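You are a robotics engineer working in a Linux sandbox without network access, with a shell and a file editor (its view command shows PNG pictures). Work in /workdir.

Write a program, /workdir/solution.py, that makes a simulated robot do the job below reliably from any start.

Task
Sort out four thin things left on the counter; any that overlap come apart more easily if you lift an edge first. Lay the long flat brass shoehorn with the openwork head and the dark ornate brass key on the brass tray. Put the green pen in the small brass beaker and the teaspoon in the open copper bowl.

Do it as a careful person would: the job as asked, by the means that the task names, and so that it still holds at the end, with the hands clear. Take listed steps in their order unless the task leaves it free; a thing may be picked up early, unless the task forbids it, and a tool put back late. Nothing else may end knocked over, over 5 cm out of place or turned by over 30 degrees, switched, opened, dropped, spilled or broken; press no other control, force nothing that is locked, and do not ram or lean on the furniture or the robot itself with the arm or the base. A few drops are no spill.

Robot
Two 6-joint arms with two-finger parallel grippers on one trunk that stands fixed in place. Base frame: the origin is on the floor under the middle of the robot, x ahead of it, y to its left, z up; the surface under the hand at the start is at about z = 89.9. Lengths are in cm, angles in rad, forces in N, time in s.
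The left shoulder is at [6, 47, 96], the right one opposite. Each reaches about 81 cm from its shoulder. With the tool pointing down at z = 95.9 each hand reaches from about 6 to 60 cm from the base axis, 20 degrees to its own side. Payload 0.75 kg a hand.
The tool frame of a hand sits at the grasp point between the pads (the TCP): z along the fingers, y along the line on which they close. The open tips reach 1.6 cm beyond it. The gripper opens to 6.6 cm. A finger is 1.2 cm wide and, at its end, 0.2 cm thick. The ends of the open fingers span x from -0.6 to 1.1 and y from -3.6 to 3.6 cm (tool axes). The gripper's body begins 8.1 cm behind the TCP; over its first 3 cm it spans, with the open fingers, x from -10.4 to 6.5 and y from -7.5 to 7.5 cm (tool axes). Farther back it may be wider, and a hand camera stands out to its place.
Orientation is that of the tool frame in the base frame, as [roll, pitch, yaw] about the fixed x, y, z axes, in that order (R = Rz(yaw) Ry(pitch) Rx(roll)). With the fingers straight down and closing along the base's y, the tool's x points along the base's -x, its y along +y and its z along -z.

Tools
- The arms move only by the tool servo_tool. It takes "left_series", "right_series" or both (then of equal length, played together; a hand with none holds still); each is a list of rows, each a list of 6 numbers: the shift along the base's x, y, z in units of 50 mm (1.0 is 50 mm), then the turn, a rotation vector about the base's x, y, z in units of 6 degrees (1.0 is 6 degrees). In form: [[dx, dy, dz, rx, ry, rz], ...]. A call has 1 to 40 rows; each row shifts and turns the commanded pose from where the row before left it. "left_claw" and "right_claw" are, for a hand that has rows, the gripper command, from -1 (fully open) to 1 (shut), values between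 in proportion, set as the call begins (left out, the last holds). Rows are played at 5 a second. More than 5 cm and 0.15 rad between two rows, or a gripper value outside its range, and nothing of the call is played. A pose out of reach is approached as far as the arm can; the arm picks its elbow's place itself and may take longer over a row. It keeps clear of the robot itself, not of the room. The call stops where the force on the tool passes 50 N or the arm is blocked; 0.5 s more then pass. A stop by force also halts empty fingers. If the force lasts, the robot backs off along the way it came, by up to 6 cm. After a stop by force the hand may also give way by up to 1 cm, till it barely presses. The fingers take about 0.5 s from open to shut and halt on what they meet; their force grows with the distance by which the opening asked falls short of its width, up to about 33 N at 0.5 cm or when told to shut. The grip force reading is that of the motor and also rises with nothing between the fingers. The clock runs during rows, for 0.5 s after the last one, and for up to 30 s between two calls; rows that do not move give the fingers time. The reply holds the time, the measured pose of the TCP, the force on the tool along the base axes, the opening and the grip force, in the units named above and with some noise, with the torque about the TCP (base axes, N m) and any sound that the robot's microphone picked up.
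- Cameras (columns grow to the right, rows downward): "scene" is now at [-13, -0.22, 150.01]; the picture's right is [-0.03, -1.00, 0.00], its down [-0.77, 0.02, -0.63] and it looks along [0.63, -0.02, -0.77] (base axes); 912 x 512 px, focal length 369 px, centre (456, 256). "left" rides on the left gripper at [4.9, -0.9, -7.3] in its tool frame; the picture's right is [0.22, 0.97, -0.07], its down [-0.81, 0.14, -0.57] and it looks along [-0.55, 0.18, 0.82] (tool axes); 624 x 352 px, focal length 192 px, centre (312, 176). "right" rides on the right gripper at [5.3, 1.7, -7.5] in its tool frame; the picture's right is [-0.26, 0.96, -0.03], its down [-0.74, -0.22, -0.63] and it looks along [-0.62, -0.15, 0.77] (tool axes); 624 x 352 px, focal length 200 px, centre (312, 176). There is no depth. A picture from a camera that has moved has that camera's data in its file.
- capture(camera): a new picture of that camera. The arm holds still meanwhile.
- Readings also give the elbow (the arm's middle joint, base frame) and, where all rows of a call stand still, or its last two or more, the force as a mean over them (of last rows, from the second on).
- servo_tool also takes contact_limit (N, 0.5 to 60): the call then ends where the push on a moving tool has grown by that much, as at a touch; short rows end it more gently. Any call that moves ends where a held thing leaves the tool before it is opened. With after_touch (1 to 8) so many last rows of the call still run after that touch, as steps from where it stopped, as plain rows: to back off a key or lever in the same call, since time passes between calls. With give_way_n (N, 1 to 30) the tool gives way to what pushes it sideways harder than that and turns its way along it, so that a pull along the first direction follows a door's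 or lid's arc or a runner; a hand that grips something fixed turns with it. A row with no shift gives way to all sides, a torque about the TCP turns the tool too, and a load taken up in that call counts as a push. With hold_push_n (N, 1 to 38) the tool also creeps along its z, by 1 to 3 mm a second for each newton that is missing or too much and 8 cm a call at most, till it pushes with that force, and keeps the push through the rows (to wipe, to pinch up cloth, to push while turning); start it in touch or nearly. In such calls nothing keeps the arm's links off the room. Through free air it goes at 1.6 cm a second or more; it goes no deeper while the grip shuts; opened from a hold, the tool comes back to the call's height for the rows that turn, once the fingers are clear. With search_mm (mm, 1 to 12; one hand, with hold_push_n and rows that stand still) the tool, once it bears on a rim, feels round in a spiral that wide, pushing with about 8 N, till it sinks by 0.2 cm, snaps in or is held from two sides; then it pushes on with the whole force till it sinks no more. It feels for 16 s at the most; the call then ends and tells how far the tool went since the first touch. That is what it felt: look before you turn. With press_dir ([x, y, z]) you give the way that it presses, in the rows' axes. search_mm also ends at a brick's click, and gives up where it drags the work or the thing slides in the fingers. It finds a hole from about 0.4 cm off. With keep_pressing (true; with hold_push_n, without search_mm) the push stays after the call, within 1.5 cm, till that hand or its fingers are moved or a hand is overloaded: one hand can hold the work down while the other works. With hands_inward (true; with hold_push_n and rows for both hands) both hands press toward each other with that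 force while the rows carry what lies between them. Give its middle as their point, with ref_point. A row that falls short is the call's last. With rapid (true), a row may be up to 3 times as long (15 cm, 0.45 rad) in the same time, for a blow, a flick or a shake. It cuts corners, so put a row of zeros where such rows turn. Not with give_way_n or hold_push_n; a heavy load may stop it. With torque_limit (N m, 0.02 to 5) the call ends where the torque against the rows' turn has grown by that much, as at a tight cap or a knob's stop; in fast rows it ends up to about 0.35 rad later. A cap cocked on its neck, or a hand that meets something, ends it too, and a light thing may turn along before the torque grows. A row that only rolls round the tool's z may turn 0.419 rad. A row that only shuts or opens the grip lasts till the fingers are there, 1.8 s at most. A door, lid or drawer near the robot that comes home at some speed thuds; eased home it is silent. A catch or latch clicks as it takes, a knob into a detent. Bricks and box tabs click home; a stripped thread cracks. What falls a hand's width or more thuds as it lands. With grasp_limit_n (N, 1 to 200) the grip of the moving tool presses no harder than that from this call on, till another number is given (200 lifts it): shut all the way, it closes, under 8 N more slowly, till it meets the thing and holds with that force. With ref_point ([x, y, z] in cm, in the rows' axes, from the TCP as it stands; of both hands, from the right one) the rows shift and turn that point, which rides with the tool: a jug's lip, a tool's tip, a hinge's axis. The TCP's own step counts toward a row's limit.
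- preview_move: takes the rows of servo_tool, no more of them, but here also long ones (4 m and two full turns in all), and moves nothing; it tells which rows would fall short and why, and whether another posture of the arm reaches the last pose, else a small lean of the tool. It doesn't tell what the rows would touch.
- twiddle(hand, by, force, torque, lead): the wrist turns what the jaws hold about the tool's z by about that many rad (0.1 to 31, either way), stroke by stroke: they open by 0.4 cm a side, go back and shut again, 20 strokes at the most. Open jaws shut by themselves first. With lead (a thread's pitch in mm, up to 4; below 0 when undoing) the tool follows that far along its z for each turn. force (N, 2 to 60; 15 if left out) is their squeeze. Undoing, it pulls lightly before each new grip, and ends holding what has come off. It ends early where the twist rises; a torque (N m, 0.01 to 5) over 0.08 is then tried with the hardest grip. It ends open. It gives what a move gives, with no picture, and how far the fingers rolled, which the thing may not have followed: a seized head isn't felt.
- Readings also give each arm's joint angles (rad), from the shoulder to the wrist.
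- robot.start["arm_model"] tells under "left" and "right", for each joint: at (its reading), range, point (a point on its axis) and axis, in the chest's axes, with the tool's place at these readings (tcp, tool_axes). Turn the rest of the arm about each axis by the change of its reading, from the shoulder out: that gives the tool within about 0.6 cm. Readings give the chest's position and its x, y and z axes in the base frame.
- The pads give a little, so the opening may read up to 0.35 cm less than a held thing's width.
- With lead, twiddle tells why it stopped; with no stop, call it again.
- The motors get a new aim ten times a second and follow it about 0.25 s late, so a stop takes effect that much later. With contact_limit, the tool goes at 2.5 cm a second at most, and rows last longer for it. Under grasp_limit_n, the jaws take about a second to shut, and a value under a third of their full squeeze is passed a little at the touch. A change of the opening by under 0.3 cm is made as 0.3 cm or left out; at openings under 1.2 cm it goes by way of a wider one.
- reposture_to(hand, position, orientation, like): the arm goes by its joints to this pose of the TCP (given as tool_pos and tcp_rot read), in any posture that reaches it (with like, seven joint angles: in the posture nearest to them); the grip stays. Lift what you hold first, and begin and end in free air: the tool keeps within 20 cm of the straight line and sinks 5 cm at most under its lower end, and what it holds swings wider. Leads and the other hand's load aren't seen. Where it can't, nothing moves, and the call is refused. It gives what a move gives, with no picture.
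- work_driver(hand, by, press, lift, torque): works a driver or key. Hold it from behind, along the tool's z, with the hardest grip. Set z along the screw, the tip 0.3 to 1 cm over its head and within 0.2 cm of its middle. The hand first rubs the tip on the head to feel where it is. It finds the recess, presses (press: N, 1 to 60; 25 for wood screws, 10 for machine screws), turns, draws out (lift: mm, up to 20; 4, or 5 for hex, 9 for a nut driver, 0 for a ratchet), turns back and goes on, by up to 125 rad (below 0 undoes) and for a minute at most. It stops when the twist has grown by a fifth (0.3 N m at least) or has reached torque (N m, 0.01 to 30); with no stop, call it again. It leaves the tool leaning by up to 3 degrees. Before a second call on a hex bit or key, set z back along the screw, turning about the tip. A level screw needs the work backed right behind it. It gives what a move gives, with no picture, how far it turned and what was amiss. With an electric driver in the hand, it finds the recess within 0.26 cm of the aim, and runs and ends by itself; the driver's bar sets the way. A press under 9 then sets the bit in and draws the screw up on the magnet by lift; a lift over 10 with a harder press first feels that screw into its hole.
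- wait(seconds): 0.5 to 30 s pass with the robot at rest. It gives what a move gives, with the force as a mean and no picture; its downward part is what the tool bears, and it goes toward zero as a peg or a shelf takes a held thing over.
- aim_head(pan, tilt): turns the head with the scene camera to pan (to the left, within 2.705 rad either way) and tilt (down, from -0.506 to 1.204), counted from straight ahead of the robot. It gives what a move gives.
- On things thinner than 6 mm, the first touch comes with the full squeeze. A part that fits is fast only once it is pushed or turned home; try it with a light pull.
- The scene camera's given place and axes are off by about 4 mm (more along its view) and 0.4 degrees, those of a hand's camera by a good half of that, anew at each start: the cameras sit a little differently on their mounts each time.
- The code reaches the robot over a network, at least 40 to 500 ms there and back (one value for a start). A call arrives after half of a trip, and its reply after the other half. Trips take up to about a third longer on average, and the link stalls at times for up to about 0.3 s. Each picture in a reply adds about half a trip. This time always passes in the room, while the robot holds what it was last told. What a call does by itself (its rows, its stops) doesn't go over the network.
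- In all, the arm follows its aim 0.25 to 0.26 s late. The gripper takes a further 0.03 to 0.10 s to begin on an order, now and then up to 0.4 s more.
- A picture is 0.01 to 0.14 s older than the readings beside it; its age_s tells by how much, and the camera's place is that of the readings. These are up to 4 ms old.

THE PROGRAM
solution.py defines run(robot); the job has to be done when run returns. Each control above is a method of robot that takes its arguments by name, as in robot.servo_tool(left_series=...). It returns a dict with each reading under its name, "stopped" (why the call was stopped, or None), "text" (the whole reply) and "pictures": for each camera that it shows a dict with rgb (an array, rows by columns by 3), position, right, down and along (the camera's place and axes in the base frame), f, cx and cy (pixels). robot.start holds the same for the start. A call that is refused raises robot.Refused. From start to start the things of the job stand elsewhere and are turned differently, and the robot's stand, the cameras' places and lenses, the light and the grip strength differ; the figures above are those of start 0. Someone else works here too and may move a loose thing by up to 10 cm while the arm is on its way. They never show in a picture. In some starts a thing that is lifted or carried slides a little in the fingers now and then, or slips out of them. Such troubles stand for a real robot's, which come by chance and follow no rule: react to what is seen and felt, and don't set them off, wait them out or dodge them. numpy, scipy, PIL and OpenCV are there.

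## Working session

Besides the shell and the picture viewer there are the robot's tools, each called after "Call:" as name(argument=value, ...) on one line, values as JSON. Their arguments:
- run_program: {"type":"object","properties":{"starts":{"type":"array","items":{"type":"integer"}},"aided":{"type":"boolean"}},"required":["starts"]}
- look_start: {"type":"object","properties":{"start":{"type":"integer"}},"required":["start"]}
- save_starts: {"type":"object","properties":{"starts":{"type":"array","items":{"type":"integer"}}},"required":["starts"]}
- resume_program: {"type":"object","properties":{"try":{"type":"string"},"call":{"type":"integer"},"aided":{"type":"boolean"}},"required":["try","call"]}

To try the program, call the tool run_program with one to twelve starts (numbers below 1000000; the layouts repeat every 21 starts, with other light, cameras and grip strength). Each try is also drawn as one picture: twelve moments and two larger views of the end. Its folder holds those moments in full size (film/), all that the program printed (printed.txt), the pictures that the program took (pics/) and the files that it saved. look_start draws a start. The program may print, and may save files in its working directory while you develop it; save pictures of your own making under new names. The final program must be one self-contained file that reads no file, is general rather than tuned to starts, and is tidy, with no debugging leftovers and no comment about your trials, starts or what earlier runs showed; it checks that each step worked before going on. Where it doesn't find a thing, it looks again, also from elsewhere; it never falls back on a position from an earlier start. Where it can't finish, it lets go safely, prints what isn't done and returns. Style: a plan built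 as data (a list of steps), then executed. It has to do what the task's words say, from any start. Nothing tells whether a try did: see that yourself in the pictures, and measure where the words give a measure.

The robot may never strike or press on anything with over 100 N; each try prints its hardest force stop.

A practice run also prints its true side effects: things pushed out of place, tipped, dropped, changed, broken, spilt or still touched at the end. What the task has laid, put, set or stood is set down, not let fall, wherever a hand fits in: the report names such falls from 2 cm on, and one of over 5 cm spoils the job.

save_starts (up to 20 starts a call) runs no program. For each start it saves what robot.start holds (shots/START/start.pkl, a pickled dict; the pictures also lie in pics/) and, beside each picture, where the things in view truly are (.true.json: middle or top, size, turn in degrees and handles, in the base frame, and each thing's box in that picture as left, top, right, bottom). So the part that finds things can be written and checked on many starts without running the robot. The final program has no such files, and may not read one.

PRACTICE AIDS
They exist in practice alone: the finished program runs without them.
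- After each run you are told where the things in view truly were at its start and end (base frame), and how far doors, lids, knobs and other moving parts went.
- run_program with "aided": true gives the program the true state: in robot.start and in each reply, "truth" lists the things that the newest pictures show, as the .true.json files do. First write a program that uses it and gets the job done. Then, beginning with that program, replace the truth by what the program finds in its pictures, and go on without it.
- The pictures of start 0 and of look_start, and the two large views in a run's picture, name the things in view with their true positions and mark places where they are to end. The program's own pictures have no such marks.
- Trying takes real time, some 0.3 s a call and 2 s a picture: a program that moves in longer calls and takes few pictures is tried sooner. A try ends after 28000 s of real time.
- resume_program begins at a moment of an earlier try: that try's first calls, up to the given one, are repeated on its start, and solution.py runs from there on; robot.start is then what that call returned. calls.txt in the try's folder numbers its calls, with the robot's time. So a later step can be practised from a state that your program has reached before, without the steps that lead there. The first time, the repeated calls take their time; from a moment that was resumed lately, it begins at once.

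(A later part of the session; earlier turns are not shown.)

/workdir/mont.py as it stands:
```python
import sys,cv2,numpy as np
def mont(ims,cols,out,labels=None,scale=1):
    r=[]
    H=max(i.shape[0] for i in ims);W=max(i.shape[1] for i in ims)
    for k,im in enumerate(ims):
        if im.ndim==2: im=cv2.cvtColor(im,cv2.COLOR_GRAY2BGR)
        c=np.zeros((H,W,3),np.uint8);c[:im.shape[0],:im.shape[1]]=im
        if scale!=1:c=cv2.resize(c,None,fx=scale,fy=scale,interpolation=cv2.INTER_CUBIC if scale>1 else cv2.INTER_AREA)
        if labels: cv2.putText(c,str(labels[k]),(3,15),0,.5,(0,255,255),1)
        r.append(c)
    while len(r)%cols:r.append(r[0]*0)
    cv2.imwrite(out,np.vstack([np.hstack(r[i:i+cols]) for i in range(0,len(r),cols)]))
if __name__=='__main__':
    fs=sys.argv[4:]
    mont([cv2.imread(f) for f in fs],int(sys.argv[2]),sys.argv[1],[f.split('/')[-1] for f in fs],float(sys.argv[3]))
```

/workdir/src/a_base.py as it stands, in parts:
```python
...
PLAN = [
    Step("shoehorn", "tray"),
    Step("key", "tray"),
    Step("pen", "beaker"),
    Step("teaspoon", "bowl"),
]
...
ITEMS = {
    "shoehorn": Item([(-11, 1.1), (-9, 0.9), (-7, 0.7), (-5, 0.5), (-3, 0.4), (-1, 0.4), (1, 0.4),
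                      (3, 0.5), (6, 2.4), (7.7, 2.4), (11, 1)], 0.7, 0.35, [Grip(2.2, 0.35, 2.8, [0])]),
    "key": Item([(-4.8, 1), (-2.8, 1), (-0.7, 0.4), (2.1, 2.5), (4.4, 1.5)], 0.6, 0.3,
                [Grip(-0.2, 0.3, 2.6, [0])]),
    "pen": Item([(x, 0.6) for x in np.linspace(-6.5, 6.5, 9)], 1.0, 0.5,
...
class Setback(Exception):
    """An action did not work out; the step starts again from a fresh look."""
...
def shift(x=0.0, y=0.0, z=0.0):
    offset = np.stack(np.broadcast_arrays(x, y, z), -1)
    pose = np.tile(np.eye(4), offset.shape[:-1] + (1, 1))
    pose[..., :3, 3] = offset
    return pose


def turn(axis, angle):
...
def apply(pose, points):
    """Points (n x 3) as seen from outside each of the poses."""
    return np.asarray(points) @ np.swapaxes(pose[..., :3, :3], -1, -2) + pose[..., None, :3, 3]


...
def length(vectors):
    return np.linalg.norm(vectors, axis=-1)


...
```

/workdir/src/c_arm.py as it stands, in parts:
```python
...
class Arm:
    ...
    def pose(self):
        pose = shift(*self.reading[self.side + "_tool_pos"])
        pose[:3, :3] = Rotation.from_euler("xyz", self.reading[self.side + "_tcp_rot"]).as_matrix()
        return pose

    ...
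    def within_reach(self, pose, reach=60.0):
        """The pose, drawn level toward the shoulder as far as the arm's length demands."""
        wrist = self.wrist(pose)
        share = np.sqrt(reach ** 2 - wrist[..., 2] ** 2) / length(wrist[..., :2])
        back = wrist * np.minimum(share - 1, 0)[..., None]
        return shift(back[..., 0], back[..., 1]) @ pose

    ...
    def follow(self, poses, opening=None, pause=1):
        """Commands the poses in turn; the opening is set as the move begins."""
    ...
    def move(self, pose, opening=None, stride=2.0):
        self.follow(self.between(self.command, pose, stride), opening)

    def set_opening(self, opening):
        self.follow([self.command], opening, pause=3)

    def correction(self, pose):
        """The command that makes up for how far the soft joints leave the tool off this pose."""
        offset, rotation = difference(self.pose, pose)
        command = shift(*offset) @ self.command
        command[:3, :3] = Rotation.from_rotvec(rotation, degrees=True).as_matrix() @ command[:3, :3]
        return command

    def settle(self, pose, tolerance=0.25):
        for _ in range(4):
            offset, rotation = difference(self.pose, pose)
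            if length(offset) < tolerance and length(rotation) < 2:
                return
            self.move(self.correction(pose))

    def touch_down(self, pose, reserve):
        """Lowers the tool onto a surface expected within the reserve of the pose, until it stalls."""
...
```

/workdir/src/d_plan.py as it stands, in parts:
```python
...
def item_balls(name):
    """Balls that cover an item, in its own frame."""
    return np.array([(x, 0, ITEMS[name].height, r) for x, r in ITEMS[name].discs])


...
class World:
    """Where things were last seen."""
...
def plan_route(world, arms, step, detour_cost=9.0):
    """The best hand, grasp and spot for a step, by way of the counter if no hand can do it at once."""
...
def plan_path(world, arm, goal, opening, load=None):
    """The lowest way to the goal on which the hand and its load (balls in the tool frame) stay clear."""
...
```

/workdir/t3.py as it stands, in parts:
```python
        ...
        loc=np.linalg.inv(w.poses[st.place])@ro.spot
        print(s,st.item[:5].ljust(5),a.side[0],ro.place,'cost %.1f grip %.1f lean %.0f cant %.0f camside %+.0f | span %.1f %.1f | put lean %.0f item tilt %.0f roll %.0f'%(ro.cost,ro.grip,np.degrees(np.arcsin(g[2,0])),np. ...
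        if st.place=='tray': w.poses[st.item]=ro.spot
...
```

```bash
cd /workdir; sed -i 's/ro.grip,/ro.grip.x,/' t3.py; python3 t3.py > tmp/o.txt; grep 'teasp' tmp/o.txt; tail -41 tmp/o.txt | grep -v teasp | cut -c1-120
```

```text
0 teasp r bowl cost 3.2 grip 0.3 lean 7 cant 14 camside -1 | span 54.9 57.0 | put lean 55 item tilt -41 roll 15 [0.26 2.88] -90  0.2s
1 teasp r bowl cost 13.3 grip 0.3 lean -13 cant -21 camside +1 | span 54.1 58.4 | put lean 72 item tilt -56 roll 0 [ 1.87 -1.08] 150  0.2s
2 teasp l bowl cost 3.5 grip 0.3 lean 20 cant -14 camside +1 | span 56.0 54.2 | put lean 42 item tilt -41 roll 30 [-2.59  1.21] -15  0.2s
3 teasp r bowl cost 6.4 grip 0.3 lean -14 cant -14 camside +1 | span 56.2 57.5 | put lean 63 item tilt -48 roll 0 [0.   2.59] -90  0.2s
4 teasp r bowl cost 6.4 grip 0.3 lean -7 cant -14 camside +1 | span 56.1 58.0 | put lean 61 item tilt -48 roll 15 [0.91 2.41] -105  0.2s
5 teasp r bowl cost 6.4 grip 0.3 lean 7 cant 14 camside -1 | span 58.5 57.8 | put lean 55 item tilt -41 roll 15 [-2.72  1.  ] -15  0.2s
6 teasp r bowl cost 8.7 grip 0.3 lean -14 cant -14 camside +1 | span 56.6 58.1 | put lean 70 item tilt -56 roll -15 [-2.12  0.3 ] -15  0.2s
7 teasp l bowl cost 6.0 grip 0.3 lean 13 cant -21 camside +1 | span 55.6 56.3 | put lean 54 item tilt -48 roll 30 [ 1.41 -2.11] 135  0.2s
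8 teasp r bowl cost 1.8 grip 0.3 lean 7 cant 7 camside -1 | span 57.1 55.7 | put lean 52 item tilt -41 roll 15 [-2.72  1.  ] -15  0.2s
9 teasp l bowl cost 1.7 grip 0.3 lean 14 cant -14 camside +1 | span 55.8 54.8 | put lean 33 item tilt -34 roll 15 [-1.34  2.85] -60  0.2s
10 teasp l bowl cost 3.3 grip 0.3 lean -20 cant 14 camside -1 | span 56.0 55.6 | put lean 42 item tilt -41 roll 30 [ 2.59 -1.21] 165  0.2s
11 teasp l bowl cost 6.6 grip 0.3 lean 26 cant -21 camside +1 | span 57.1 55.7 | put lean 43 item tilt -41 roll 30 [-2.59  1.21] -15  0.2s
12 teasp r bowl cost 7.0 grip 0.3 lean -14 cant -7 camside +1 | span 56.1 58.0 | put lean 65 item tilt -48 roll 15 [-1.51 -2.09] 60  0.2s
13 teasp l bowl cost 3.4 grip 0.3 lean 20 cant -14 camside +1 | span 55.9 55.1 | put lean 42 item tilt -41 roll 30 [-2.82  0.5 ] 0  0.2s
14 teasp l bowl cost 7.1 grip 0.3 lean 26 cant -21 camside +1 | span 56.7 56.8 | put lean 43 item tilt -41 roll 30 [2.85 0.25] -165  0.2s
15 teasp r bowl cost 5.4 grip 0.3 lean -7 cant -14 camside +1 | span 54.6 57.2 | put lean 61 item tilt -48 roll 15 [-0.91 -2.41] 75  0.2s
16 teasp l bowl cost 9.3 grip 0.3 lean 32 cant -21 camside +1 | span 57.2 55.9 | put lean 50 item tilt -48 roll 45 [-2.37  0.71] -0  0.2s
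17 teasp r bowl cost 2.1 grip 0.3 lean 7 cant 7 camside -1 | span 56.0 56.8 | put lean 52 item tilt -41 roll 15 [-0.5   2.85] -75  0.2s
18 teasp r bowl cost 3.0 grip 0.3 lean 7 cant 7 camside -1 | span 56.1 57.5 | put lean 52 item tilt -41 roll 15 [ 0.5  -2.85] 105  0.2s
19 teasp r bowl cost 4.2 grip 0.3 lean 7 cant 14 camside -1 | span 55.8 57.9 | put lean 55 item tilt -41 roll 15 [-1.66 -2.37] 60  0.2s
10 shoeh r tray cost 0.4 grip 2.2 lean -14 cant 0 camside +1 | span 51.2 55.0 | put lean 14 item tilt 0 roll 0 [-0.  0.]
10 key   r tray cost 0.8 grip -0.2 lean -14 cant 0 camside -1 | span 44.7 56.6 | put lean 14 item tilt 0 roll 0 [-4.5 -3
10 pen   l beaker cost 1.0 grip -2.6 lean 7 cant 0 camside +1 | span 39.7 52.3 | put lean 63 item tilt -70 roll 0 [ 1.74
11 shoeh r tray cost 2.8 grip 2.2 lean 28 cant 0 camside -1 | span 50.8 56.3 | put lean 29 item tilt 0 roll 6 [ 0. -0.] 
11 key   r tray cost 3.3 grip -0.2 lean 28 cant 0 camside +1 | span 44.0 57.1 | put lean 29 item tilt 0 roll -6 [-4.5 -3
11 pen   l beaker cost 0.6 grip -2.6 lean 14 cant 0 camside +1 | span 50.3 53.1 | put lean 56 item tilt -70 roll 0 [-1.5
12 shoeh r tray cost 0.5 grip 2.2 lean -14 cant 0 camside +1 | span 50.6 56.0 | put lean 14 item tilt 0 roll 0 [0. 0.] -
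12 key   r tray cost 1.0 grip -0.2 lean -21 cant 0 camside -1 | span 42.3 55.0 | put lean 21 item tilt 0 roll 0 [-4.5 -3
12 pen   l beaker cost 1.0 grip -2.6 lean -7 cant 0 camside -1 | span 50.3 54.4 | put lean 63 item tilt -70 roll 0 [ 1.5
13 shoeh r tray cost 1.0 grip 2.2 lean -21 cant 0 camside +1 | span 51.8 55.2 | put lean 21 item tilt 0 roll 0 [0. 0.] -
13 key   r tray cost 1.8 grip -0.2 lean -21 cant 0 camside -1 | span 45.6 57.3 | put lean 21 item tilt 0 roll 0 [-4.5 -3
13 pen   l beaker cost 0.8 grip -2.6 lean 14 cant 0 camside +1 | span 52.7 50.7 | put lean 56 item tilt -70 roll 0 [-1.7
14 shoeh r tray cost 1.0 grip 2.2 lean -21 cant 0 camside +1 | span 48.9 55.5 | put lean 21 item tilt 0 roll 0 [0. 0.] -
14 key   r tray cost 1.2 grip -0.2 lean -21 cant 0 camside -1 | span 42.4 56.3 | put lean 21 item tilt 0 roll 0 [-4.5 -3
14 pen   l beaker cost 0.9 grip -2.6 lean -7 cant 0 camside -1 | span 48.6 54.4 | put lean 63 item tilt -70 roll 0 [1.74
15 shoeh r tray cost 0.4 grip 2.2 lean -14 cant 0 camside +1 | span 49.3 54.8 | put lean 14 item tilt 0 roll 0 [0. 0.] -
15 key   r tray cost 0.5 grip -0.2 lean -14 cant 0 camside -1 | span 42.7 55.9 | put lean 14 item tilt 0 roll 0 [-4.5 -3
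15 pen   l beaker cost 1.0 grip -2.6 lean 7 cant 0 camside +1 | span 54.3 53.8 | put lean 63 item tilt -70 roll 0 [-1.74
16 shoeh r tray cost 1.8 grip 2.2 lean -28 cant 0 camside +1 | span 51.6 55.3 | put lean 28 item tilt 0 roll 0 [0. 0.] -
16 key   r tray cost 2.3 grip -0.2 lean 28 cant 0 camside +1 | span 45.7 56.6 | put lean 28 item tilt 0 roll 0 [-4.5 -3.
16 pen   l beaker cost 0.8 grip -2.6 lean -14 cant 0 camside -1 | span 47.1 51.6 | put lean 56 item tilt -70 roll 0 [1.2
17 shoeh r tray cost 0.7 grip 2.2 lean -14 cant 0 camside +1 | span 49.2 56.4 | put lean 14 item tilt 0 roll 0 [-0.  0.]
17 key   r tray cost 1.0 grip -0.2 lean -21 cant 0 camside -1 | span 40.9 55.4 | put lean 21 item tilt 0 roll 0 [-4.5 -3
17 pen   l beaker cost 0.8 grip -2.6 lean 7 cant 0 camside +1 | span 43.2 53.0 | put lean 63 item tilt -70 roll 0 [-1.74
18 shoeh r tray cost 2.2 grip 2.2 lean 21 cant 0 camside -1 | span 47.6 56.7 | put lean 22 item tilt 0 roll 6 [0. 0.] -3
18 key   r tray cost 2.1 grip -0.2 lean -21 cant 0 camside -1 | span 41.5 56.7 | put lean 22 item tilt 0 roll -6 [-4.5 -
18 pen   l beaker cost 1.0 grip -2.6 lean 14 cant 0 camside +1 | span 53.5 47.3 | put lean 56 item tilt -70 roll 0 [0.47
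19 shoeh r tray cost 3.7 grip 2.2 lean 28 cant 0 camside -1 | span 49.0 57.6 | put lean 29 item tilt 0 roll 6 [ 0. -0.] 
19 key   r tray cost 4.0 grip -0.2 lean 35 cant 0 camside +1 | span 38.6 56.1 | put lean 35 item tilt 0 roll -6 [-4.5 -3
19 pen   l beaker cost 2.6 grip 2.6 lean 21 cant 0 camside -1 | span 56.8 52.5 | put lean 52 item tilt 70 roll -30 [ 1.3
```

```bash
cd /workdir; cat > src/z_spy.py <<'EOF'


# ================= development only
import pickle, traceback, time as _time
np.set_printoptions(precision=2, suppress=True, linewidth=200)
NAMES={'brass big key':'key','brass shoehorn':'shoehorn','pen':'pen','teaspoon':'teaspoon','brass beaker':'beaker','copper weighing bowl':'bowl','tarnished brass tray':'tray'}
LOG=[]
TRUTH={}
def note(tag,**k): LOG.append(('note',tag,k))
class Spy:
    def __init__(s,robot):
        s._r=robot; s.start=robot.start; s.Refused=robot.Refused; s._log('start',{},robot.start)
    def _log(s,name,k,r):
        q=dict(r); q['pictures']={c:{**p,'rgb':cv2.imencode('.png',p['rgb'])[1]} for c,p in r['pictures'].items()}
        for t in r.get('truth',[]):
            if t['name'] in NAMES: TRUTH[NAMES[t['name']]]=t
        LOG.append((name,k,q))
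    def __getattr__(s,name):
        def f(**k):
            r=getattr(s._r,name)(**k); s._log(name,k,r); return r
        return f
_run=run
def run(robot):
    try: _run(Spy(robot))
    except Exception: print(traceback.format_exc())
    finally: pickle.dump(LOG,open('log.pkl','wb'))
EOF
cat > src/e_aided.py <<'EOF'

def tpose(n,level):
    t=TRUTH[n]
    return shift(*t['centre'][:2],level)@turn('z',t['yaw']+{'shoehorn':-90,'key':90}.get(n,0))

def run(robot):
    arms=[Arm(robot,'left'),Arm(robot,'right')]
    world=World(TRUTH['pen']['foot_top_z'][0])
    for a in arms:
        if length(a.pose[:3,3]-a.rest[:3,3])>5: a.move(a.rest,stride=3)
    robot.aim_head(pan=0.0,tilt=0.8)
    def cap(c,tag,**k):
        note(tag,**k); robot.capture(camera=c)
    def say(tag,a,n):
        t=TRUTH[n]; c=apply(np.linalg.inv(a.pose),[t['centre']])[0]
        print(' ',tag,'t',a.reading['time'],'w',a.opening,'F',a.reading[a.side+'_wrist_force'][2],'lag %.2f'%(a.pose[2,3]-a.command[2,3]),'in tool',c,'yaw',t['yaw'],'tilt',t['tilt'],'z %.1f'%(t['centre'][2]-world.level),np.array(t['foot_top_z'])-world.level)
    done=set()
    for st in PLAN:
      n=st.item
      for attempt in range(3):
        cap('scene','survey',item=n)
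        for k in TRUTH:
            if k not in done: world.poses[k]=tpose(k,world.level)
        a=None
        try:
            ro=plan_route(world,arms,st); a=ro.arm; g=world.poses[n]@ro.grasp
            print(n,a.side,ro.place,'cost %.1f lean %.0f cant %.0f'%(ro.cost,np.degrees(np.arcsin(g[2,0])),np.degrees(np.arcsin(g[2,1]))),'expect',apply(np.linalg.inv(ro.grasp),[[0,0,ITEMS[n].height]])[0])
            a.follow(plan_path(world,a,a.within_reach(g@shift(z=-10),59),6.6),6.6)
            cap(a.side,'look',item=n); cap('scene','look',item=n)
            if length(tpose(n,0)[:2,3]-world.poses[n][:2,3])>1: raise Setback('moved at look')
            a.move(shift(z=3)@g,ro.grip.opening); a.settle(shift(z=3)@g,0.4)
            cap(a.side,'hover',item=n)
            if length(tpose(n,0)[:2,3]-world.poses[n][:2,3])>1: raise Setback('moved at hover')
            a.touch_down(g,0.9); say('touch dz %.2f'%(a.pose[2,3]-g[2,3]),a,n)
            a.set_opening(0); say('shut',a,n)
            a.move(shift(z=4)@g,stride=0.8); say('lift',a,n); cap(a.side,'lift',item=n,grasp=ro.grasp)
            if a.opening<0.1: raise Setback('missed')
            load=item_balls(n); load[:,:3]=apply(np.linalg.inv(ro.grasp),load[:,:3])
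            rel=np.linalg.inv(world.poses[st.place][:,:])
            spot=ro.spot
            for k in range(2):
                p=spot@ro.grasp; above=shift(*ro.entry)@p
                a.follow(plan_path(world,a,above,1,load)); a.settle(above); say('above',a,n)
                cap(a.side,'above',item=n,grasp=ro.grasp); cap('scene','above',item=n,grasp=ro.grasp,side=a.side)
                d=tpose(st.place,world.level)[:3,3]-world.poses[st.place][:3,3]
                if length(d)<0.5: break
                print('  place moved',d); spot=shift(*d)@spot; world.poses[st.place]=tpose(st.place,world.level)
            if a.opening<0.1: raise Setback('lost')
            if ro.place in('tray','counter'): a.touch_down(p,1.0)
            else:
                a.move(a.correction(shift(z=2)@p),stride=1); a.settle(shift(z=1)@p); say('1 over',a,n); a.settle(p,.2)
            say('down dz %.2f'%(a.pose[2,3]-p[2,3]),a,n)
            a.set_opening(ro.grip.opening); say('open',a,n)
            a.move(a.within_reach(shift(z=3)@p@shift(z=-4),59.5),stride=1); say('away',a,n)
            ok=ro.place==st.place
        except Setback as e:
            print('  setback',e); ok=False
            if a: a.move(a.within_reach(shift(z=4)@a.command,59))
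        if a: a.follow(plan_path(world,a,a.rest,6.6))
        if ok:
            if st.place!='tray': done.add(n); del world.poses[n]; world.filled.add(st.place)
            break
    cap('scene','survey',item='end')
EOF
cat src/a_base.py src/c_arm.py src/d_plan.py src/e_aided.py src/z_spy.py > solution.py
```

```text
(no output)
```

Call:
run_program(starts=[0], aided=true)

```text
start 0: the program ran to its end; ended at 203 s after 124 calls; force stops 0; side effects: none; picture: runs/004_start0/film.png
truly, at the start (base frame, cm): brass big key middle [44.7, -24.6, 90.2], turned -96.0 degrees; tarnished brass tray middle [62.5, -28.7, 90.7], turned -101.0 degrees; teaspoon middle [52.8, -11.8, 90.6], turned -96.0 degrees; copper weighing bowl middle [63.3, -4.5, 92.4], turned -6.0 degrees; brass shoehorn middle [46.4, -12.4, 90.2], turned -16.0 degrees; pen middle [43.4, 4.5, 90.4], turned 163.0 degrees; brass beaker middle [57.8, 22.2, 93.7], turned -98.0 degrees; gift card middle [49.2, 75.4, 90.0], turned -16.0 degrees
truly, at the end (base frame, cm): brass big key middle [60.1, -24.2, 90.5], turned -37.0 degrees; tarnished brass tray middle [62.0, -28.8, 90.7], turned -101.0 degrees; teaspoon middle [61.5, -3.4, 93.6], turned -114.0 degrees; copper weighing bowl middle [61.1, -5.5, 92.4], turned -9.0 degrees; brass shoehorn middle [62.5, -28.7, 90.7], turned -41.0 degrees; pen middle [59.9, 22.9, 97.1], turned 27.0 degrees; brass beaker middle [57.9, 22.2, 93.7], turned -98.0 degrees; guarantee card middle [63.4, -46.1, 90.0], turned -6.0 degrees; gift card middle [49.2, 75.4, 90.0], turned -16.0 degrees; mug middle [63.3, -67.6, 94.7], turned 104.0 degrees; coin middle [65.8, 60.2, 90.0], turned -96.0 degrees
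truly, parts that move: counter kettle bail turns from 0 (shut) to 70 (open) degrees: 0 at the start, 0 to 0 on the way, 0 at the end; right stock cupboard door turns from 0 (shut) to 108 (open) degrees: 0 at the start, 0 to 0 on the way, 0 at the end; left hot plate heat dial turns from 210 (shut) to 0 (open) degrees: 210 at the start, 210 to 210 on the way, 210 at the end; shop scale tare button slides from 0 (shut) to 2 (open) mm: -0 at the start, -0 to -0 on the way, -0 at the end; card reader enter key slides from 0 (shut) to 2 (open) mm: -0 at the start, -0 to -0 on the way, -0 at the end; counter pressure cooker yoke turns from 0 (shut) to 70 (open) degrees: 0 at the start, 0 to 0 on the way, 0 at the end
0.   1.52]
  touch dz 0.19 t 71.5 w 2.58 F 9.5 lag 0.76 in tool [0.33 0.04 1.68] yaw -87.0 tilt 89 z 0.3 [-0.1  0.6]
  shut t 73.3 w 0.69 F 9.6 lag 0.78 in tool [ 0.39 -0.18  1.68] yaw -87.0 tilt 89 z 0.3 [-0.2  0.7]
  lift t 75.6 w 0.69 F -9.7 lag -1.56 in tool [ 0.37 -0.2   1.72] yaw -88.0 tilt 87 z 2.5 [1.9 3. ]
  above t 82.0 w 0.69 F -5.4 lag -0.43 in tool [0.67 0.03 1.8 ] yaw -37.0 tilt 87 z 3.8 [3.  4.5]
  down dz 0.33 t 90.6 w 0.66 F 4.1 lag 0.34 in tool [0.66 0.07 1.82] yaw -38.0 tilt 89 z 0.6 [0.1 1.1]
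  open t 92.4 w 2.55 F 3.9 lag 0.25 in tool [0.57 0.3  1.75] yaw -38.0 tilt 89 z 0.6 [0.2 0.9]
  away t 94.9 w 2.58 F -7.8 lag -2.81 in tool [0.47 0.01 5.67] yaw -37.0 tilt 89 z 0.6 [0.2 0.9]
pen left beaker cost 2.0 lean -7 cant 0 expect [-2.31  0.    1.48]
  touch dz 0.02 t 114.4 w 3.18 F 6.1 lag 0.52 in tool [-2.13  0.05  1.5 ] yaw 163.0 tilt 0 z 0.5 [0. 1.]
  shut t 116.2 w 0.87 F 7.6 lag 0.46 in tool [-2.19 -0.32  1.43] yaw 161.0 tilt 1 z 0.5 [0. 1.]
  lift t 118.5 w 0.87 F -7.9 lag -2.15 in tool [-2.2  -0.27  1.45] yaw 161.0 tilt 2 z 2.3 [1.7 3. ]
  above t 131.2 w 0.84 F 1.4 lag -1.12 in tool [-2.92 -0.23  1.77] yaw 33.0 tilt 70 z 15.6 [ 8.7 22.4]
  1 over t 137.2 w 0.84 F 6.4 lag -0.06 in tool [-3.01 -0.32  1.76] yaw 34.0 tilt 69 z 8.7 [ 1.9 15.5]
  down dz 0.18 t 138.5 w 0.84 F 6.6 lag 0.12 in tool [-3.09 -0.33  1.83] yaw 32.0 tilt 69 z 7.7 [ 0.9 14.6]
  open t 140.3 w 3.24 F 5.0 lag -0.15 in tool [-2.9   0.69  2.68] yaw 27.0 tilt 87 z 7.2 [ 0.7 13.6]
  away t 142.6 w 3.24 F -9.3 lag -3.00 in tool [-2.9   0.95  6.61] yaw 27.0 tilt 87 z 7.2 [ 0.7 13.6]
teaspoon right bowl cost 3.2 lean 7 cant 14 expect [ 0.53 -0.07  1.16]
  touch dz 0.23 t 165.9 w 2.4 F 13.0 lag 0.68 in tool [ 0.51 -0.24  1.46] yaw -96.0 tilt 0 z 0.7 [0.  1.4]
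  shut t 167.8 w 0.45 F 5.2 lag 0.55 in tool [ 0.4  -0.09  1.35] yaw -96.0 tilt 9 z 0.7 [-0.2  1.7]
  lift t 170.0 w 0.45 F -6.2 lag -1.31 in tool [ 0.48 -0.11  1.32] yaw -97.0 tilt 11 z 3.3 [2.2 4.4]
  above t 180.2 w 0.45 F -1.5 lag -3.38 in tool [ 0.4  -0.52  1.61] yaw -96.0 tilt 42 z 10.5 [ 5.3 15.7]
  1 over t 186.9 w 0.42 F -5.0 lag -2.30 in tool [ 0.44 -0.68  1.57] yaw -96.0 tilt 42 z 6.1 [ 0.9 11.3]
  down dz -0.08 t 190.7 w 0.42 F 3.3 lag -0.15 in tool [ 0.5  -0.6   1.56] yaw -96.0 tilt 42 z 4.9 [-0.3 10.1]
  open t 192.3 w 2.4 F 2.3 lag -0.09 in tool [ 0.15 -1.41  1.4 ] yaw -95.0 tilt 36 z 4.5 [-0.2  9.2]
  away t 194.8 w 2.43 F -0.3 lag -3.07 in tool [-1.35 -1.97  4.23] yaw -114.0 tilt 31 z 3.7 [-0.6  7.9]
```

```bash
cd /workdir; head -12 runs/004_start0/printed.txt; cat >> dev.py <<'EOF'
NAMES={'brass big key':'key','brass shoehorn':'shoehorn','pen':'pen','teaspoon':'teaspoon','brass beaker':'beaker','copper weighing bowl':'bowl','tarnished brass tray':'tray'}
def shots(run):
    """every picture of a run with tag, readings and truth"""
    L=pickle.load(open(glob.glob(f'runs/{run:03d}_*')[0]+'/log.pkl','rb'));T={};tag=('start',{});out=[]
    for name,k,r in L:
        if name=='note': tag=(k,r);continue
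        if name=='start': start=r
        if 'time' in r: q=r
        for t in r.get('truth',[]):
            if t['name'] in NAMES: T[NAMES[t['name']]]=t
        for c,p in r['pictures'].items():
            p['rgb']=cv2.imdecode(p['rgb'],1)
            out.append(dict(run=run,tag=tag[0],info=tag[1],cam=c,pic=p,reading=q,truth=dict(T),start=start))
    return out
EOF
cat > trace.py <<'EOF'
from dev import *
import sys
run=int(sys.argv[1]);t0,t1=map(float,sys.argv[2:4]);names=sys.argv[4:]
L=pickle.load(open(glob.glob(f'runs/{run:03d}_*')[0]+'/log.pkl','rb'));n=-1
for name,k,r in L:
    if name=='note': continue
    n+=1
    if name!='servo_tool' or not t0<=r['time']<=t1: continue
    h='left' if 'left_series' in k else 'right';rows=np.array(k[h+'_series'])
    print(n,r['time'],h[0],len(rows),rows.sum(0)[:3]*5,r[h+'_tool_pos'],'F',r[h+'_wrist_force'][2],'w',r[h+'_gripper_width'],r[h+'_joint angles'][1:4:2],[(t['centre'],t['yaw'],t['tilt']) for m in names for t in r.get('truth',[]) if NAMES.get(t['name'])==m],*[l for l in r['text'].split('\n') if not l.startswith(('left_','right_','chest','head','time',h+' joints','truth'))])
EOF
python3 trace.py 4 150 200 bowl teaspoon;  python3 trace.py 4 20 100 tray | cut -c1-150
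python3 -c "
from dev import *
S=shots(4)
H=[s for s in S if s['cam']!='scene' and s['tag']!='start']
mont([s['pic']['rgb'][...,::-1] for s in H],4,'tmp/z.png',[s['tag'] for s in H],.75)
H=[s for s in S if s['cam']=='scene' and s['tag']!='start' and (s['tag']!='survey' or s['info']['item']=='end')]
mont([s['pic']['rgb'][80:310,300:640,::-1] for s in H],3,'tmp/z2.png',[s['tag'] for s in H],1.85)
"
```

```text
shoehorn right tray cost 0.5 lean -14 cant 0 expect [-1.79  0.    1.9 ]
  touch dz 0.27 t 19.6 w 2.85 F 15.8 lag 0.66 in tool [-1.74  0.1   2.22] yaw -16.0 tilt 89 z 0.3 [-0.3  0.9]
  shut t 21.5 w 0.75 F 11.5 lag 0.66 in tool [-1.41  0.07  2.15] yaw -13.0 tilt 89 z 0.3 [-0.4  1. ]
  lift t 23.7 w 0.75 F -9.5 lag -2.03 in tool [-1.47 -0.03  2.09] yaw -12.0 tilt 88 z 2.0 [1.1 2.8]
  above t 32.3 w 0.75 F 2.1 lag -2.40 in tool [-1.58  0.12  2.17] yaw -38.0 tilt 90 z 4.0 [3.3 4.7]
  down dz 0.56 t 47.2 w 0.69 F 14.2 lag 0.85 in tool [-1.53  0.06  2.07] yaw -39.0 tilt 90 z 1.1 [-0.1  2.3]
  open t 49.0 w 2.79 F 7.1 lag 0.41 in tool [-1.95 -0.22  2.01] yaw -41.0 tilt 90 z 0.8 [-0.1  1.8]
  away t 51.7 w 2.79 F -8.4 lag -2.25 in tool [-1.89 -0.43  6.53] yaw -41.0 tilt 90 z 0.8 [0.  1.7]
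key right tray cost 1.0 lean -21 cant 0 expect [0.23 0.   1.52]
  touch dz 0.19 t 71.5 w 2.58 F 9.5 lag 0.76 in tool [0.33 0.04 1.68] yaw -87.0 tilt 89 z 0.3 [-0.1  0.6]
  shut t 73.3 w 0.69 F 9.6 lag 0.78 in tool [ 0.39 -0.18  1.68] yaw -87.0 tilt 89 z 0.3 [-0.2  0.7]
  lift t 75.6 w 0.69 F -9.7 lag -1.56 in tool [ 0.37 -0.2   1.72] yaw -88.0 tilt 87 z 2.5 [1.9 3. ]
94 156.2 r 30 [ 20.04  33.58 -12.59] [50.04, -13.89, 101.11] F -8.1 w 6.57 [0.532, 0.986] [([63.3, -4.5, 92.4], -6.0, 0), ([52.8, -11.8, 90.6], -96.0, 0)]
97 159.2 r 5 [ 2.52  0.96 -6.63] [52.49, -12.62, 94.85] F 5.1 w 2.4 [0.653, 0.99] [([63.3, -4.5, 92.4], -6.0, 0), ([52.8, -11.8, 90.6], -96.0, 0)]
99 160.9 r 2 [ 0.05  0.17 -1.5 ] [52.47, -12.52, 93.58] F 5.7 w 2.4 [0.653, 1.031] [([63.3, -4.5, 92.4], -6.0, 0), ([52.8, -11.8, 90.6], -96.0, 0)]
100 162.2 r 2 [ 0.07  0.07 -0.91] [52.55, -12.41, 92.6] F 6.1 w 2.4 [0.658, 1.056] [([63.3, -4.5, 92.4], -6.0, 0), ([52.8, -11.8, 90.6], -96.0, 0)]
101 163.4 r 2 [-0.01 -0.04 -0.35] [52.63, -12.47, 92.26] F 6.3 w 2.4 [0.661, 1.063] [([63.3, -4.5, 92.4], -6.0, 0), ([52.8, -11.8, 90.6], -96.0, 0)]
102 164.7 r 2 [-0.09  0.02 -0.35] [52.6, -12.47, 92.01] F 3.9 w 2.37 [0.665, 1.063] [([63.3, -4.5, 92.4], -6.0, 0), ([52.8, -11.8, 90.6], -96.0, 0)]
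103 165.9 r 2 [-0.06  0.02 -0.35] [52.62, -12.47, 92.0] F 13.0 w 2.4 [0.665, 1.063] [([63.3, -4.5, 92.4], -6.0, 0), ([52.8, -11.8, 90.6], -96.0, 0)]
104 167.8 r 4 [0. 0. 0.] [52.62, -12.44, 91.87] F 5.2 w 0.45 [0.667, 1.063] [([63.3, -4.5, 92.4], -6.0, 0), ([52.9, -11.9, 90.6], -96.0, 9)]
105 170.0 r 7 [ 0.05 -0.26  4.46] [52.46, -12.78, 94.46] F -6.2 w 0.45 [0.667, 0.972] [([63.3, -4.5, 92.4], -6.0, 0), ([52.7, -12.2, 93.2], -97.0, 11)]
107 175.2 r 19 [10.48  9.2   5.86] [63.18, -3.41, 101.46] F 7.4 w 0.45 [0.826, 0.703] [([63.3, -4.5, 92.4], -6.0, 0), ([63.6, -2.0, 100.6], -97.0, 41)]
108 176.5 r 2 [-0.16  0.17  0.17] [63.01, -3.12, 100.9] F 6.3 w 0.45 [0.826, 0.724] [([63.3, -4.5, 92.4], -6.0, 0), ([63.4, -1.7, 100.1], -96.0, 41)]
109 177.7 r 2 [ 0.01 -0.12  0.73] [63.09, -3.27, 100.58] F 4.9 w 0.45 [0.826, 0.735] [([63.3, -4.5, 92.4], -6.0, 0), ([63.5, -1.8, 99.8], -97.0, 42)]
110 179.0 r 2 [-0.07  0.03  1.05] [63.08, -3.34, 100.6] F -8.0 w 0.45 [0.826, 0.733] [([63.3, -4.5, 92.4], -6.0, 0), ([63.5, -1.9, 99.8], -96.0, 41)]
111 180.2 r 2 [-0.06  0.1   1.03] [63.16, -3.26, 101.23] F -1.5 w 0.45 [0.826, 0.719] [([63.3, -4.5, 92.4], -6.0, 0), ([63.6, -1.8, 100.4], -96.0, 42)]
114 183.1 r 5 [-0.14  0.02 -3.6 ] [63.0, -3.28, 97.77] F 0.7 w 0.42 [0.819, 0.85] [([63.3, -4.5, 92.4], -6.0, 0), ([63.4, -1.8, 97.0], -96.0, 42)]
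115 184.4 r 2 [ 0.02  0.04 -1.14] [62.95, -3.26, 96.98] F 1.0 w 0.42 [0.819, 0.878] [([63.3, -4.5, 92.4], -6.0, 0), ([63.3, -1.8, 96.2], -96.0, 42)]
116 185.6 r 2 [ 0.07  0.02 -0.35] [62.99, -3.23, 97.02] F -1.6 w 0.42 [0.819, 0.88] [([63.3, -4.5, 92.4], -6.0, 0), ([63.3, -1.7, 96.3], -95.0, 43)]
117 186.9 r 2 [ 0.03 -0.01 -0.39] [62.9, -3.33, 96.83] F -5.0 w 0.42 [0.819, 0.88] [([63.3, -4.5, 92.4], -6.0, 0), ([63.2, -1.8, 96.0], -96.0, 42)]
118 188.2 r 2 [ 0.12  0.09 -1.2 ] [62.98, -3.23, 96.79] F 4.0 w 0.42 [0.819, 0.888] [([63.3, -4.5, 92.4], -6.0, 0), ([63.3, -1.7, 96.0], -95.0, 43)]
119 189.4 r 2 [ 0.04 -0.01 -1.16] [63.03, -3.19, 96.69] F 6.1 w 0.42 [0.822, 0.888] [([63.3, -4.5, 92.4], -6.0, 0), ([63.4, -1.7, 95.9], -95.0, 43)]
120 190.7 r 2 [-0.01 -0.05 -1.06] [63.04, -3.23, 95.55] F 3.3 w 0.42 [0.836, 0.892] [([63.3, -4.5, 92.4], -6.0, 0), ([63.4, -1.7, 94.8], -96.0, 42)]
121 192.3 r 4 [0. 0. 0.] [63.01, -3.23, 95.61] F 2.3 w 2.4 [0.834, 0.892] [([62.8, -4.5, 93.0], -9.0, 9), ([62.6, -1.7, 94.4], -95.0, 36)]
122 194.8 r 8 [-2.02 -2.68  5.23] [61.0, -5.68, 97.86] F -0.3 w 2.43 [0.7, 1.033] [([61.1, -5.5, 92.4], -9.0, 0), ([61.5, -3.4, 93.6], -114.0, 31)]
14 21.5 r 4 [0. 0. 0.] [45.75, -14.35, 91.93] F 11.5 w 0.75 [0.466, 1.405] [([62.5, -28.7, 90.7], -101.0, 0)]
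15 23.7 r 7 [-0.19 -0.15  4.39] [45.43, -14.92, 93.63] F -9.5 w 0.75 [0.464, 1.342] [([62.5, -28.7, 90.7], -101.0, 0)]
17 28.5 r 17 [ 15.26 -15.85  -0.1 ] [60.92, -30.49, 94.55] F 3.5 w 0.75 [0.702, 0.906] [([62.5, -28.7, 90.7], -101.0, 0)]
18 29.8 r 2 [0.14 0.13 1.01] [61.05, -30.46, 94.52] F -1.0 w 0.75 [0.702, 0.906] [([62.5, -28.7, 90.7], -101.0, 0)]
19 31.0 r 2 [0.01 0.1  1.04] [61.12, -30.42, 95.14] F 2.7 w 0.75 [0.689, 0.909] [([62.5, -28.7, 90.7], -101.0, 0)]
20 32.3 r 2 [-0.06  0.06  0.42] [61.13, -30.33, 95.62] F 2.1 w 0.75 [0.681, 0.909] [([62.5, -28.7, 90.7], -101.0, 0)]
23 34.6 r 2 [-0.07 -0.03 -1.5 ] [60.99, -30.4, 94.49] F 2.3 w 0.75 [0.677, 0.955] [([62.5, -28.7, 90.7], -101.0, 0)]
24 35.9 r 2 [ 0.07  0.04 -1.43] [60.95, -30.29, 93.21] F -2.7 w 0.75 [0.677, 0.997] [([62.5, -28.7, 90.7], -101.0, 0)]
25 37.1 r 2 [ 0.11 -0.07 -0.35] [60.87, -30.3, 93.2] F -7.8 w 0.75 [0.677, 0.997] [([62.5, -28.7, 90.7], -101.0, 0)]
26 38.4 r 2 [ 0.19 -0.06 -0.35] [61.05, -30.25, 93.49] F -5.0 w 0.75 [0.677, 0.99] [([62.5, -28.7, 90.7], -101.0, 0)]
27 39.6 r 2 [ 0.01 -0.11 -0.43] [61.25, -30.33, 93.5] F -5.7 w 0.75 [0.686, 0.97] [([62.5, -28.7, 90.7], -101.0, 0)]
28 40.9 r 2 [-0.19 -0.03 -0.44] [61.17, -30.27, 93.32] F -1.6 w 0.75 [0.686, 0.976] [([62.5, -28.7, 90.7], -101.0, 0)]
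29 42.2 r 2 [-0.11 -0.09 -0.35] [61.04, -30.39, 92.98] F 3.0 w 0.75 [0.688, 0.986] [([62.5, -28.8, 90.7], -101.0, 0)]
30 43.4 r 2 [ 0.02  0.03 -0.35] [61.04, -30.39, 92.97] F 3.5 w 0.75 [0.688, 0.986] [([62.5, -28.8, 90.7], -101.0, 0)]
31 44.7 r 2 [ 0.02  0.03 -0.35] [61.16, -30.39, 92.8] F 7.6 w 0.72 [0.689, 0.988] [([62.5, -28.8, 90.7], -101.0, 0)]
32 45.9 r 2 [-0.1   0.03 -0.35] [61.23, -30.35, 92.62] F 6.8 w 0.69 [0.688, 0.997] [([62.5, -28.8, 90.7], -101.0, 0)]
33 47.2 r 2 [-0.17 -0.01 -0.35] [61.23, -30.35, 92.62] F 14.2 w 0.69 [0.688, 0.997] [([62.5, -28.8, 90.7], -101.0, 0)]
34 49.0 r 4 [0. 0. 0.] [61.08, -30.45, 92.18] F 7.1 w 2.79 [0.691, 1.004] [([62.5, -28.8, 90.7], -101.0, 0)]
35 51.7 r 9 [-0.46 -0.75  7.17] [60.43, -31.11, 96.69] F -8.4 w 2.79 [0.688, 0.855] [([62.3, -28.8, 90.7], -101.0, 0)]
36 55.3 r 14 [-30.44 -15.9   15.05] [30.5, -47.07, 114.11] F 7.6 w 2.79 [-0.34, 1.648] [([62.3, -28.8, 90.7], -101.0, 0)]
38 60.4 r 17 [ 10.82  21.49 -12.96] [40.57, -25.76, 101.21] F 0.5 w 6.6 [-0.028, 1.808] [([62.3, -28.8, 90.7], -101.0, 0)]
41 63.4 r 5 [ 3.58  0.19 -6.34] [44.36, -25.29, 95.19] F 6.7 w 2.61 [0.131, 1.82] [([62.3, -28.8, 90.7], -101.0, 0)]
42 64.6 r 2 [ 0.02 -0.03 -0.49] [44.42, -25.45, 94.72] F 6.4 w 2.61 [0.138, 1.827] [([62.3, -28.8, 90.7], -101.0, 0)]
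44 66.4 r 2 [-0.04  0.13 -1.5 ] [44.43, -25.26, 93.13] F 6.3 w 2.61 [0.164, 1.85] [([62.3, -28.8, 90.7], -101.0, 0)]
45 67.6 r 2 [-0.05 -0.06 -0.53] [44.34, -25.25, 92.64] F 6.1 w 2.61 [0.171, 1.857] [([62.3, -28.8, 90.7], -101.0, 0)]
46 69.0 r 2 [ 0.04 -0.07 -0.35] [44.34, -25.27, 92.28] F 6.3 w 2.61 [0.175, 1.866] [([62.3, -28.8, 90.7], -101.0, 0)]
47 70.2 r 2 [ 0.04 -0.05 -0.35] [44.39, -25.38, 91.92] F 6.5 w 2.61 [0.178, 1.874] [([62.3, -28.8, 90.7], -101.0, 0)]
48 71.5 r 2 [-0.01  0.06 -0.35] [44.41, -25.36, 91.89] F 9.5 w 2.58 [0.18, 1.874] [([62.3, -28.8, 90.7], -101.0, 0)]
49 73.3 r 4 [0. 0. 0.] [44.45, -25.24, 91.91] F 9.6 w 0.69 [0.18, 1.874] [([62.3, -28.8, 90.7], -101.0, 0)]
50 75.6 r 7 [0.03 0.   4.57] [44.07, -25.58, 94.14] F -9.7 w 0.69 [0.152, 1.82] [([62.3, -28.8, 90.7], -101.0, 0)]
52 80.7 r 19 [16.14  1.15 -0.1 ] [60.37, -24.32, 95.15] F -5.9 w 0.69 [0.672, 0.965] [([62.3, -28.8, 90.7], -101.0, 0)]
53 82.0 r 2 [0.14 0.15 0.45] [60.62, -24.33, 95.62] F -5.4 w 0.69 [0.672, 0.949] [([62.3, -28.8, 90.7], -101.0, 0)]
56 84.3 r 2 [-0.11  0.16 -1.5 ] [60.65, -24.12, 94.16] F 5.2 w 0.66 [0.672, 0.997] [([62.3, -28.8, 90.7], -101.0, 0)]
57 85.5 r 2 [-0.14 -0.05 -1.06] [60.46, -24.18, 92.9] F 5.0 w 0.66 [0.674, 1.038] [([62.3, -28.8, 90.7], -101.0, 0)]
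58 86.8 r 2 [ 0.05  0.01 -0.35] [60.45, -23.98, 92.95] F 4.8 w 0.66 [0.674, 1.038] [([62.3, -28.8, 90.7], -101.0, 0)]
59 88.0 r 2 [ 0.06 -0.19 -0.35] [60.51, -24.16, 92.66] F 5.5 w 0.66 [0.674, 1.049] [([62.3, -28.8, 90.7], -101.0, 0)]
60 89.3 r 2 [ 0.   -0.01 -0.35] [60.48, -24.19, 92.46] F 0.1 w 0.66 [0.675, 1.049] [([62.3, -28.8, 90.7], -101.0, 0)]
61 90.6 r 2 [ 0.03  0.02 -0.35] [60.53, -24.18, 92.43] F 4.1 w 0.66 [0.677, 1.049] [([62.3, -28.8, 90.7], -101.0, 0)]
62 92.4 r 4 [0. 0. 0.] [60.58, -24.26, 92.34] F 3.9 w 2.55 [0.679, 1.049] [([62.2, -28.8, 90.7], -101.0, 0)]
63 94.9 r 8 [-0.9  -1.26  6.75] [59.49, -25.45, 96.02] F -7.8 w 2.58 [0.649, 0.967] [([62.0, -28.8, 90.7], -101.0, 0)]
64 98.7 r 15 [-29.69 -21.66  15.16] [30.41, -47.02, 113.98] F 7.2 w 2.58 [-0.344, 1.655] [([62.0, -28.8, 90.7], -101.0, 0)]
```

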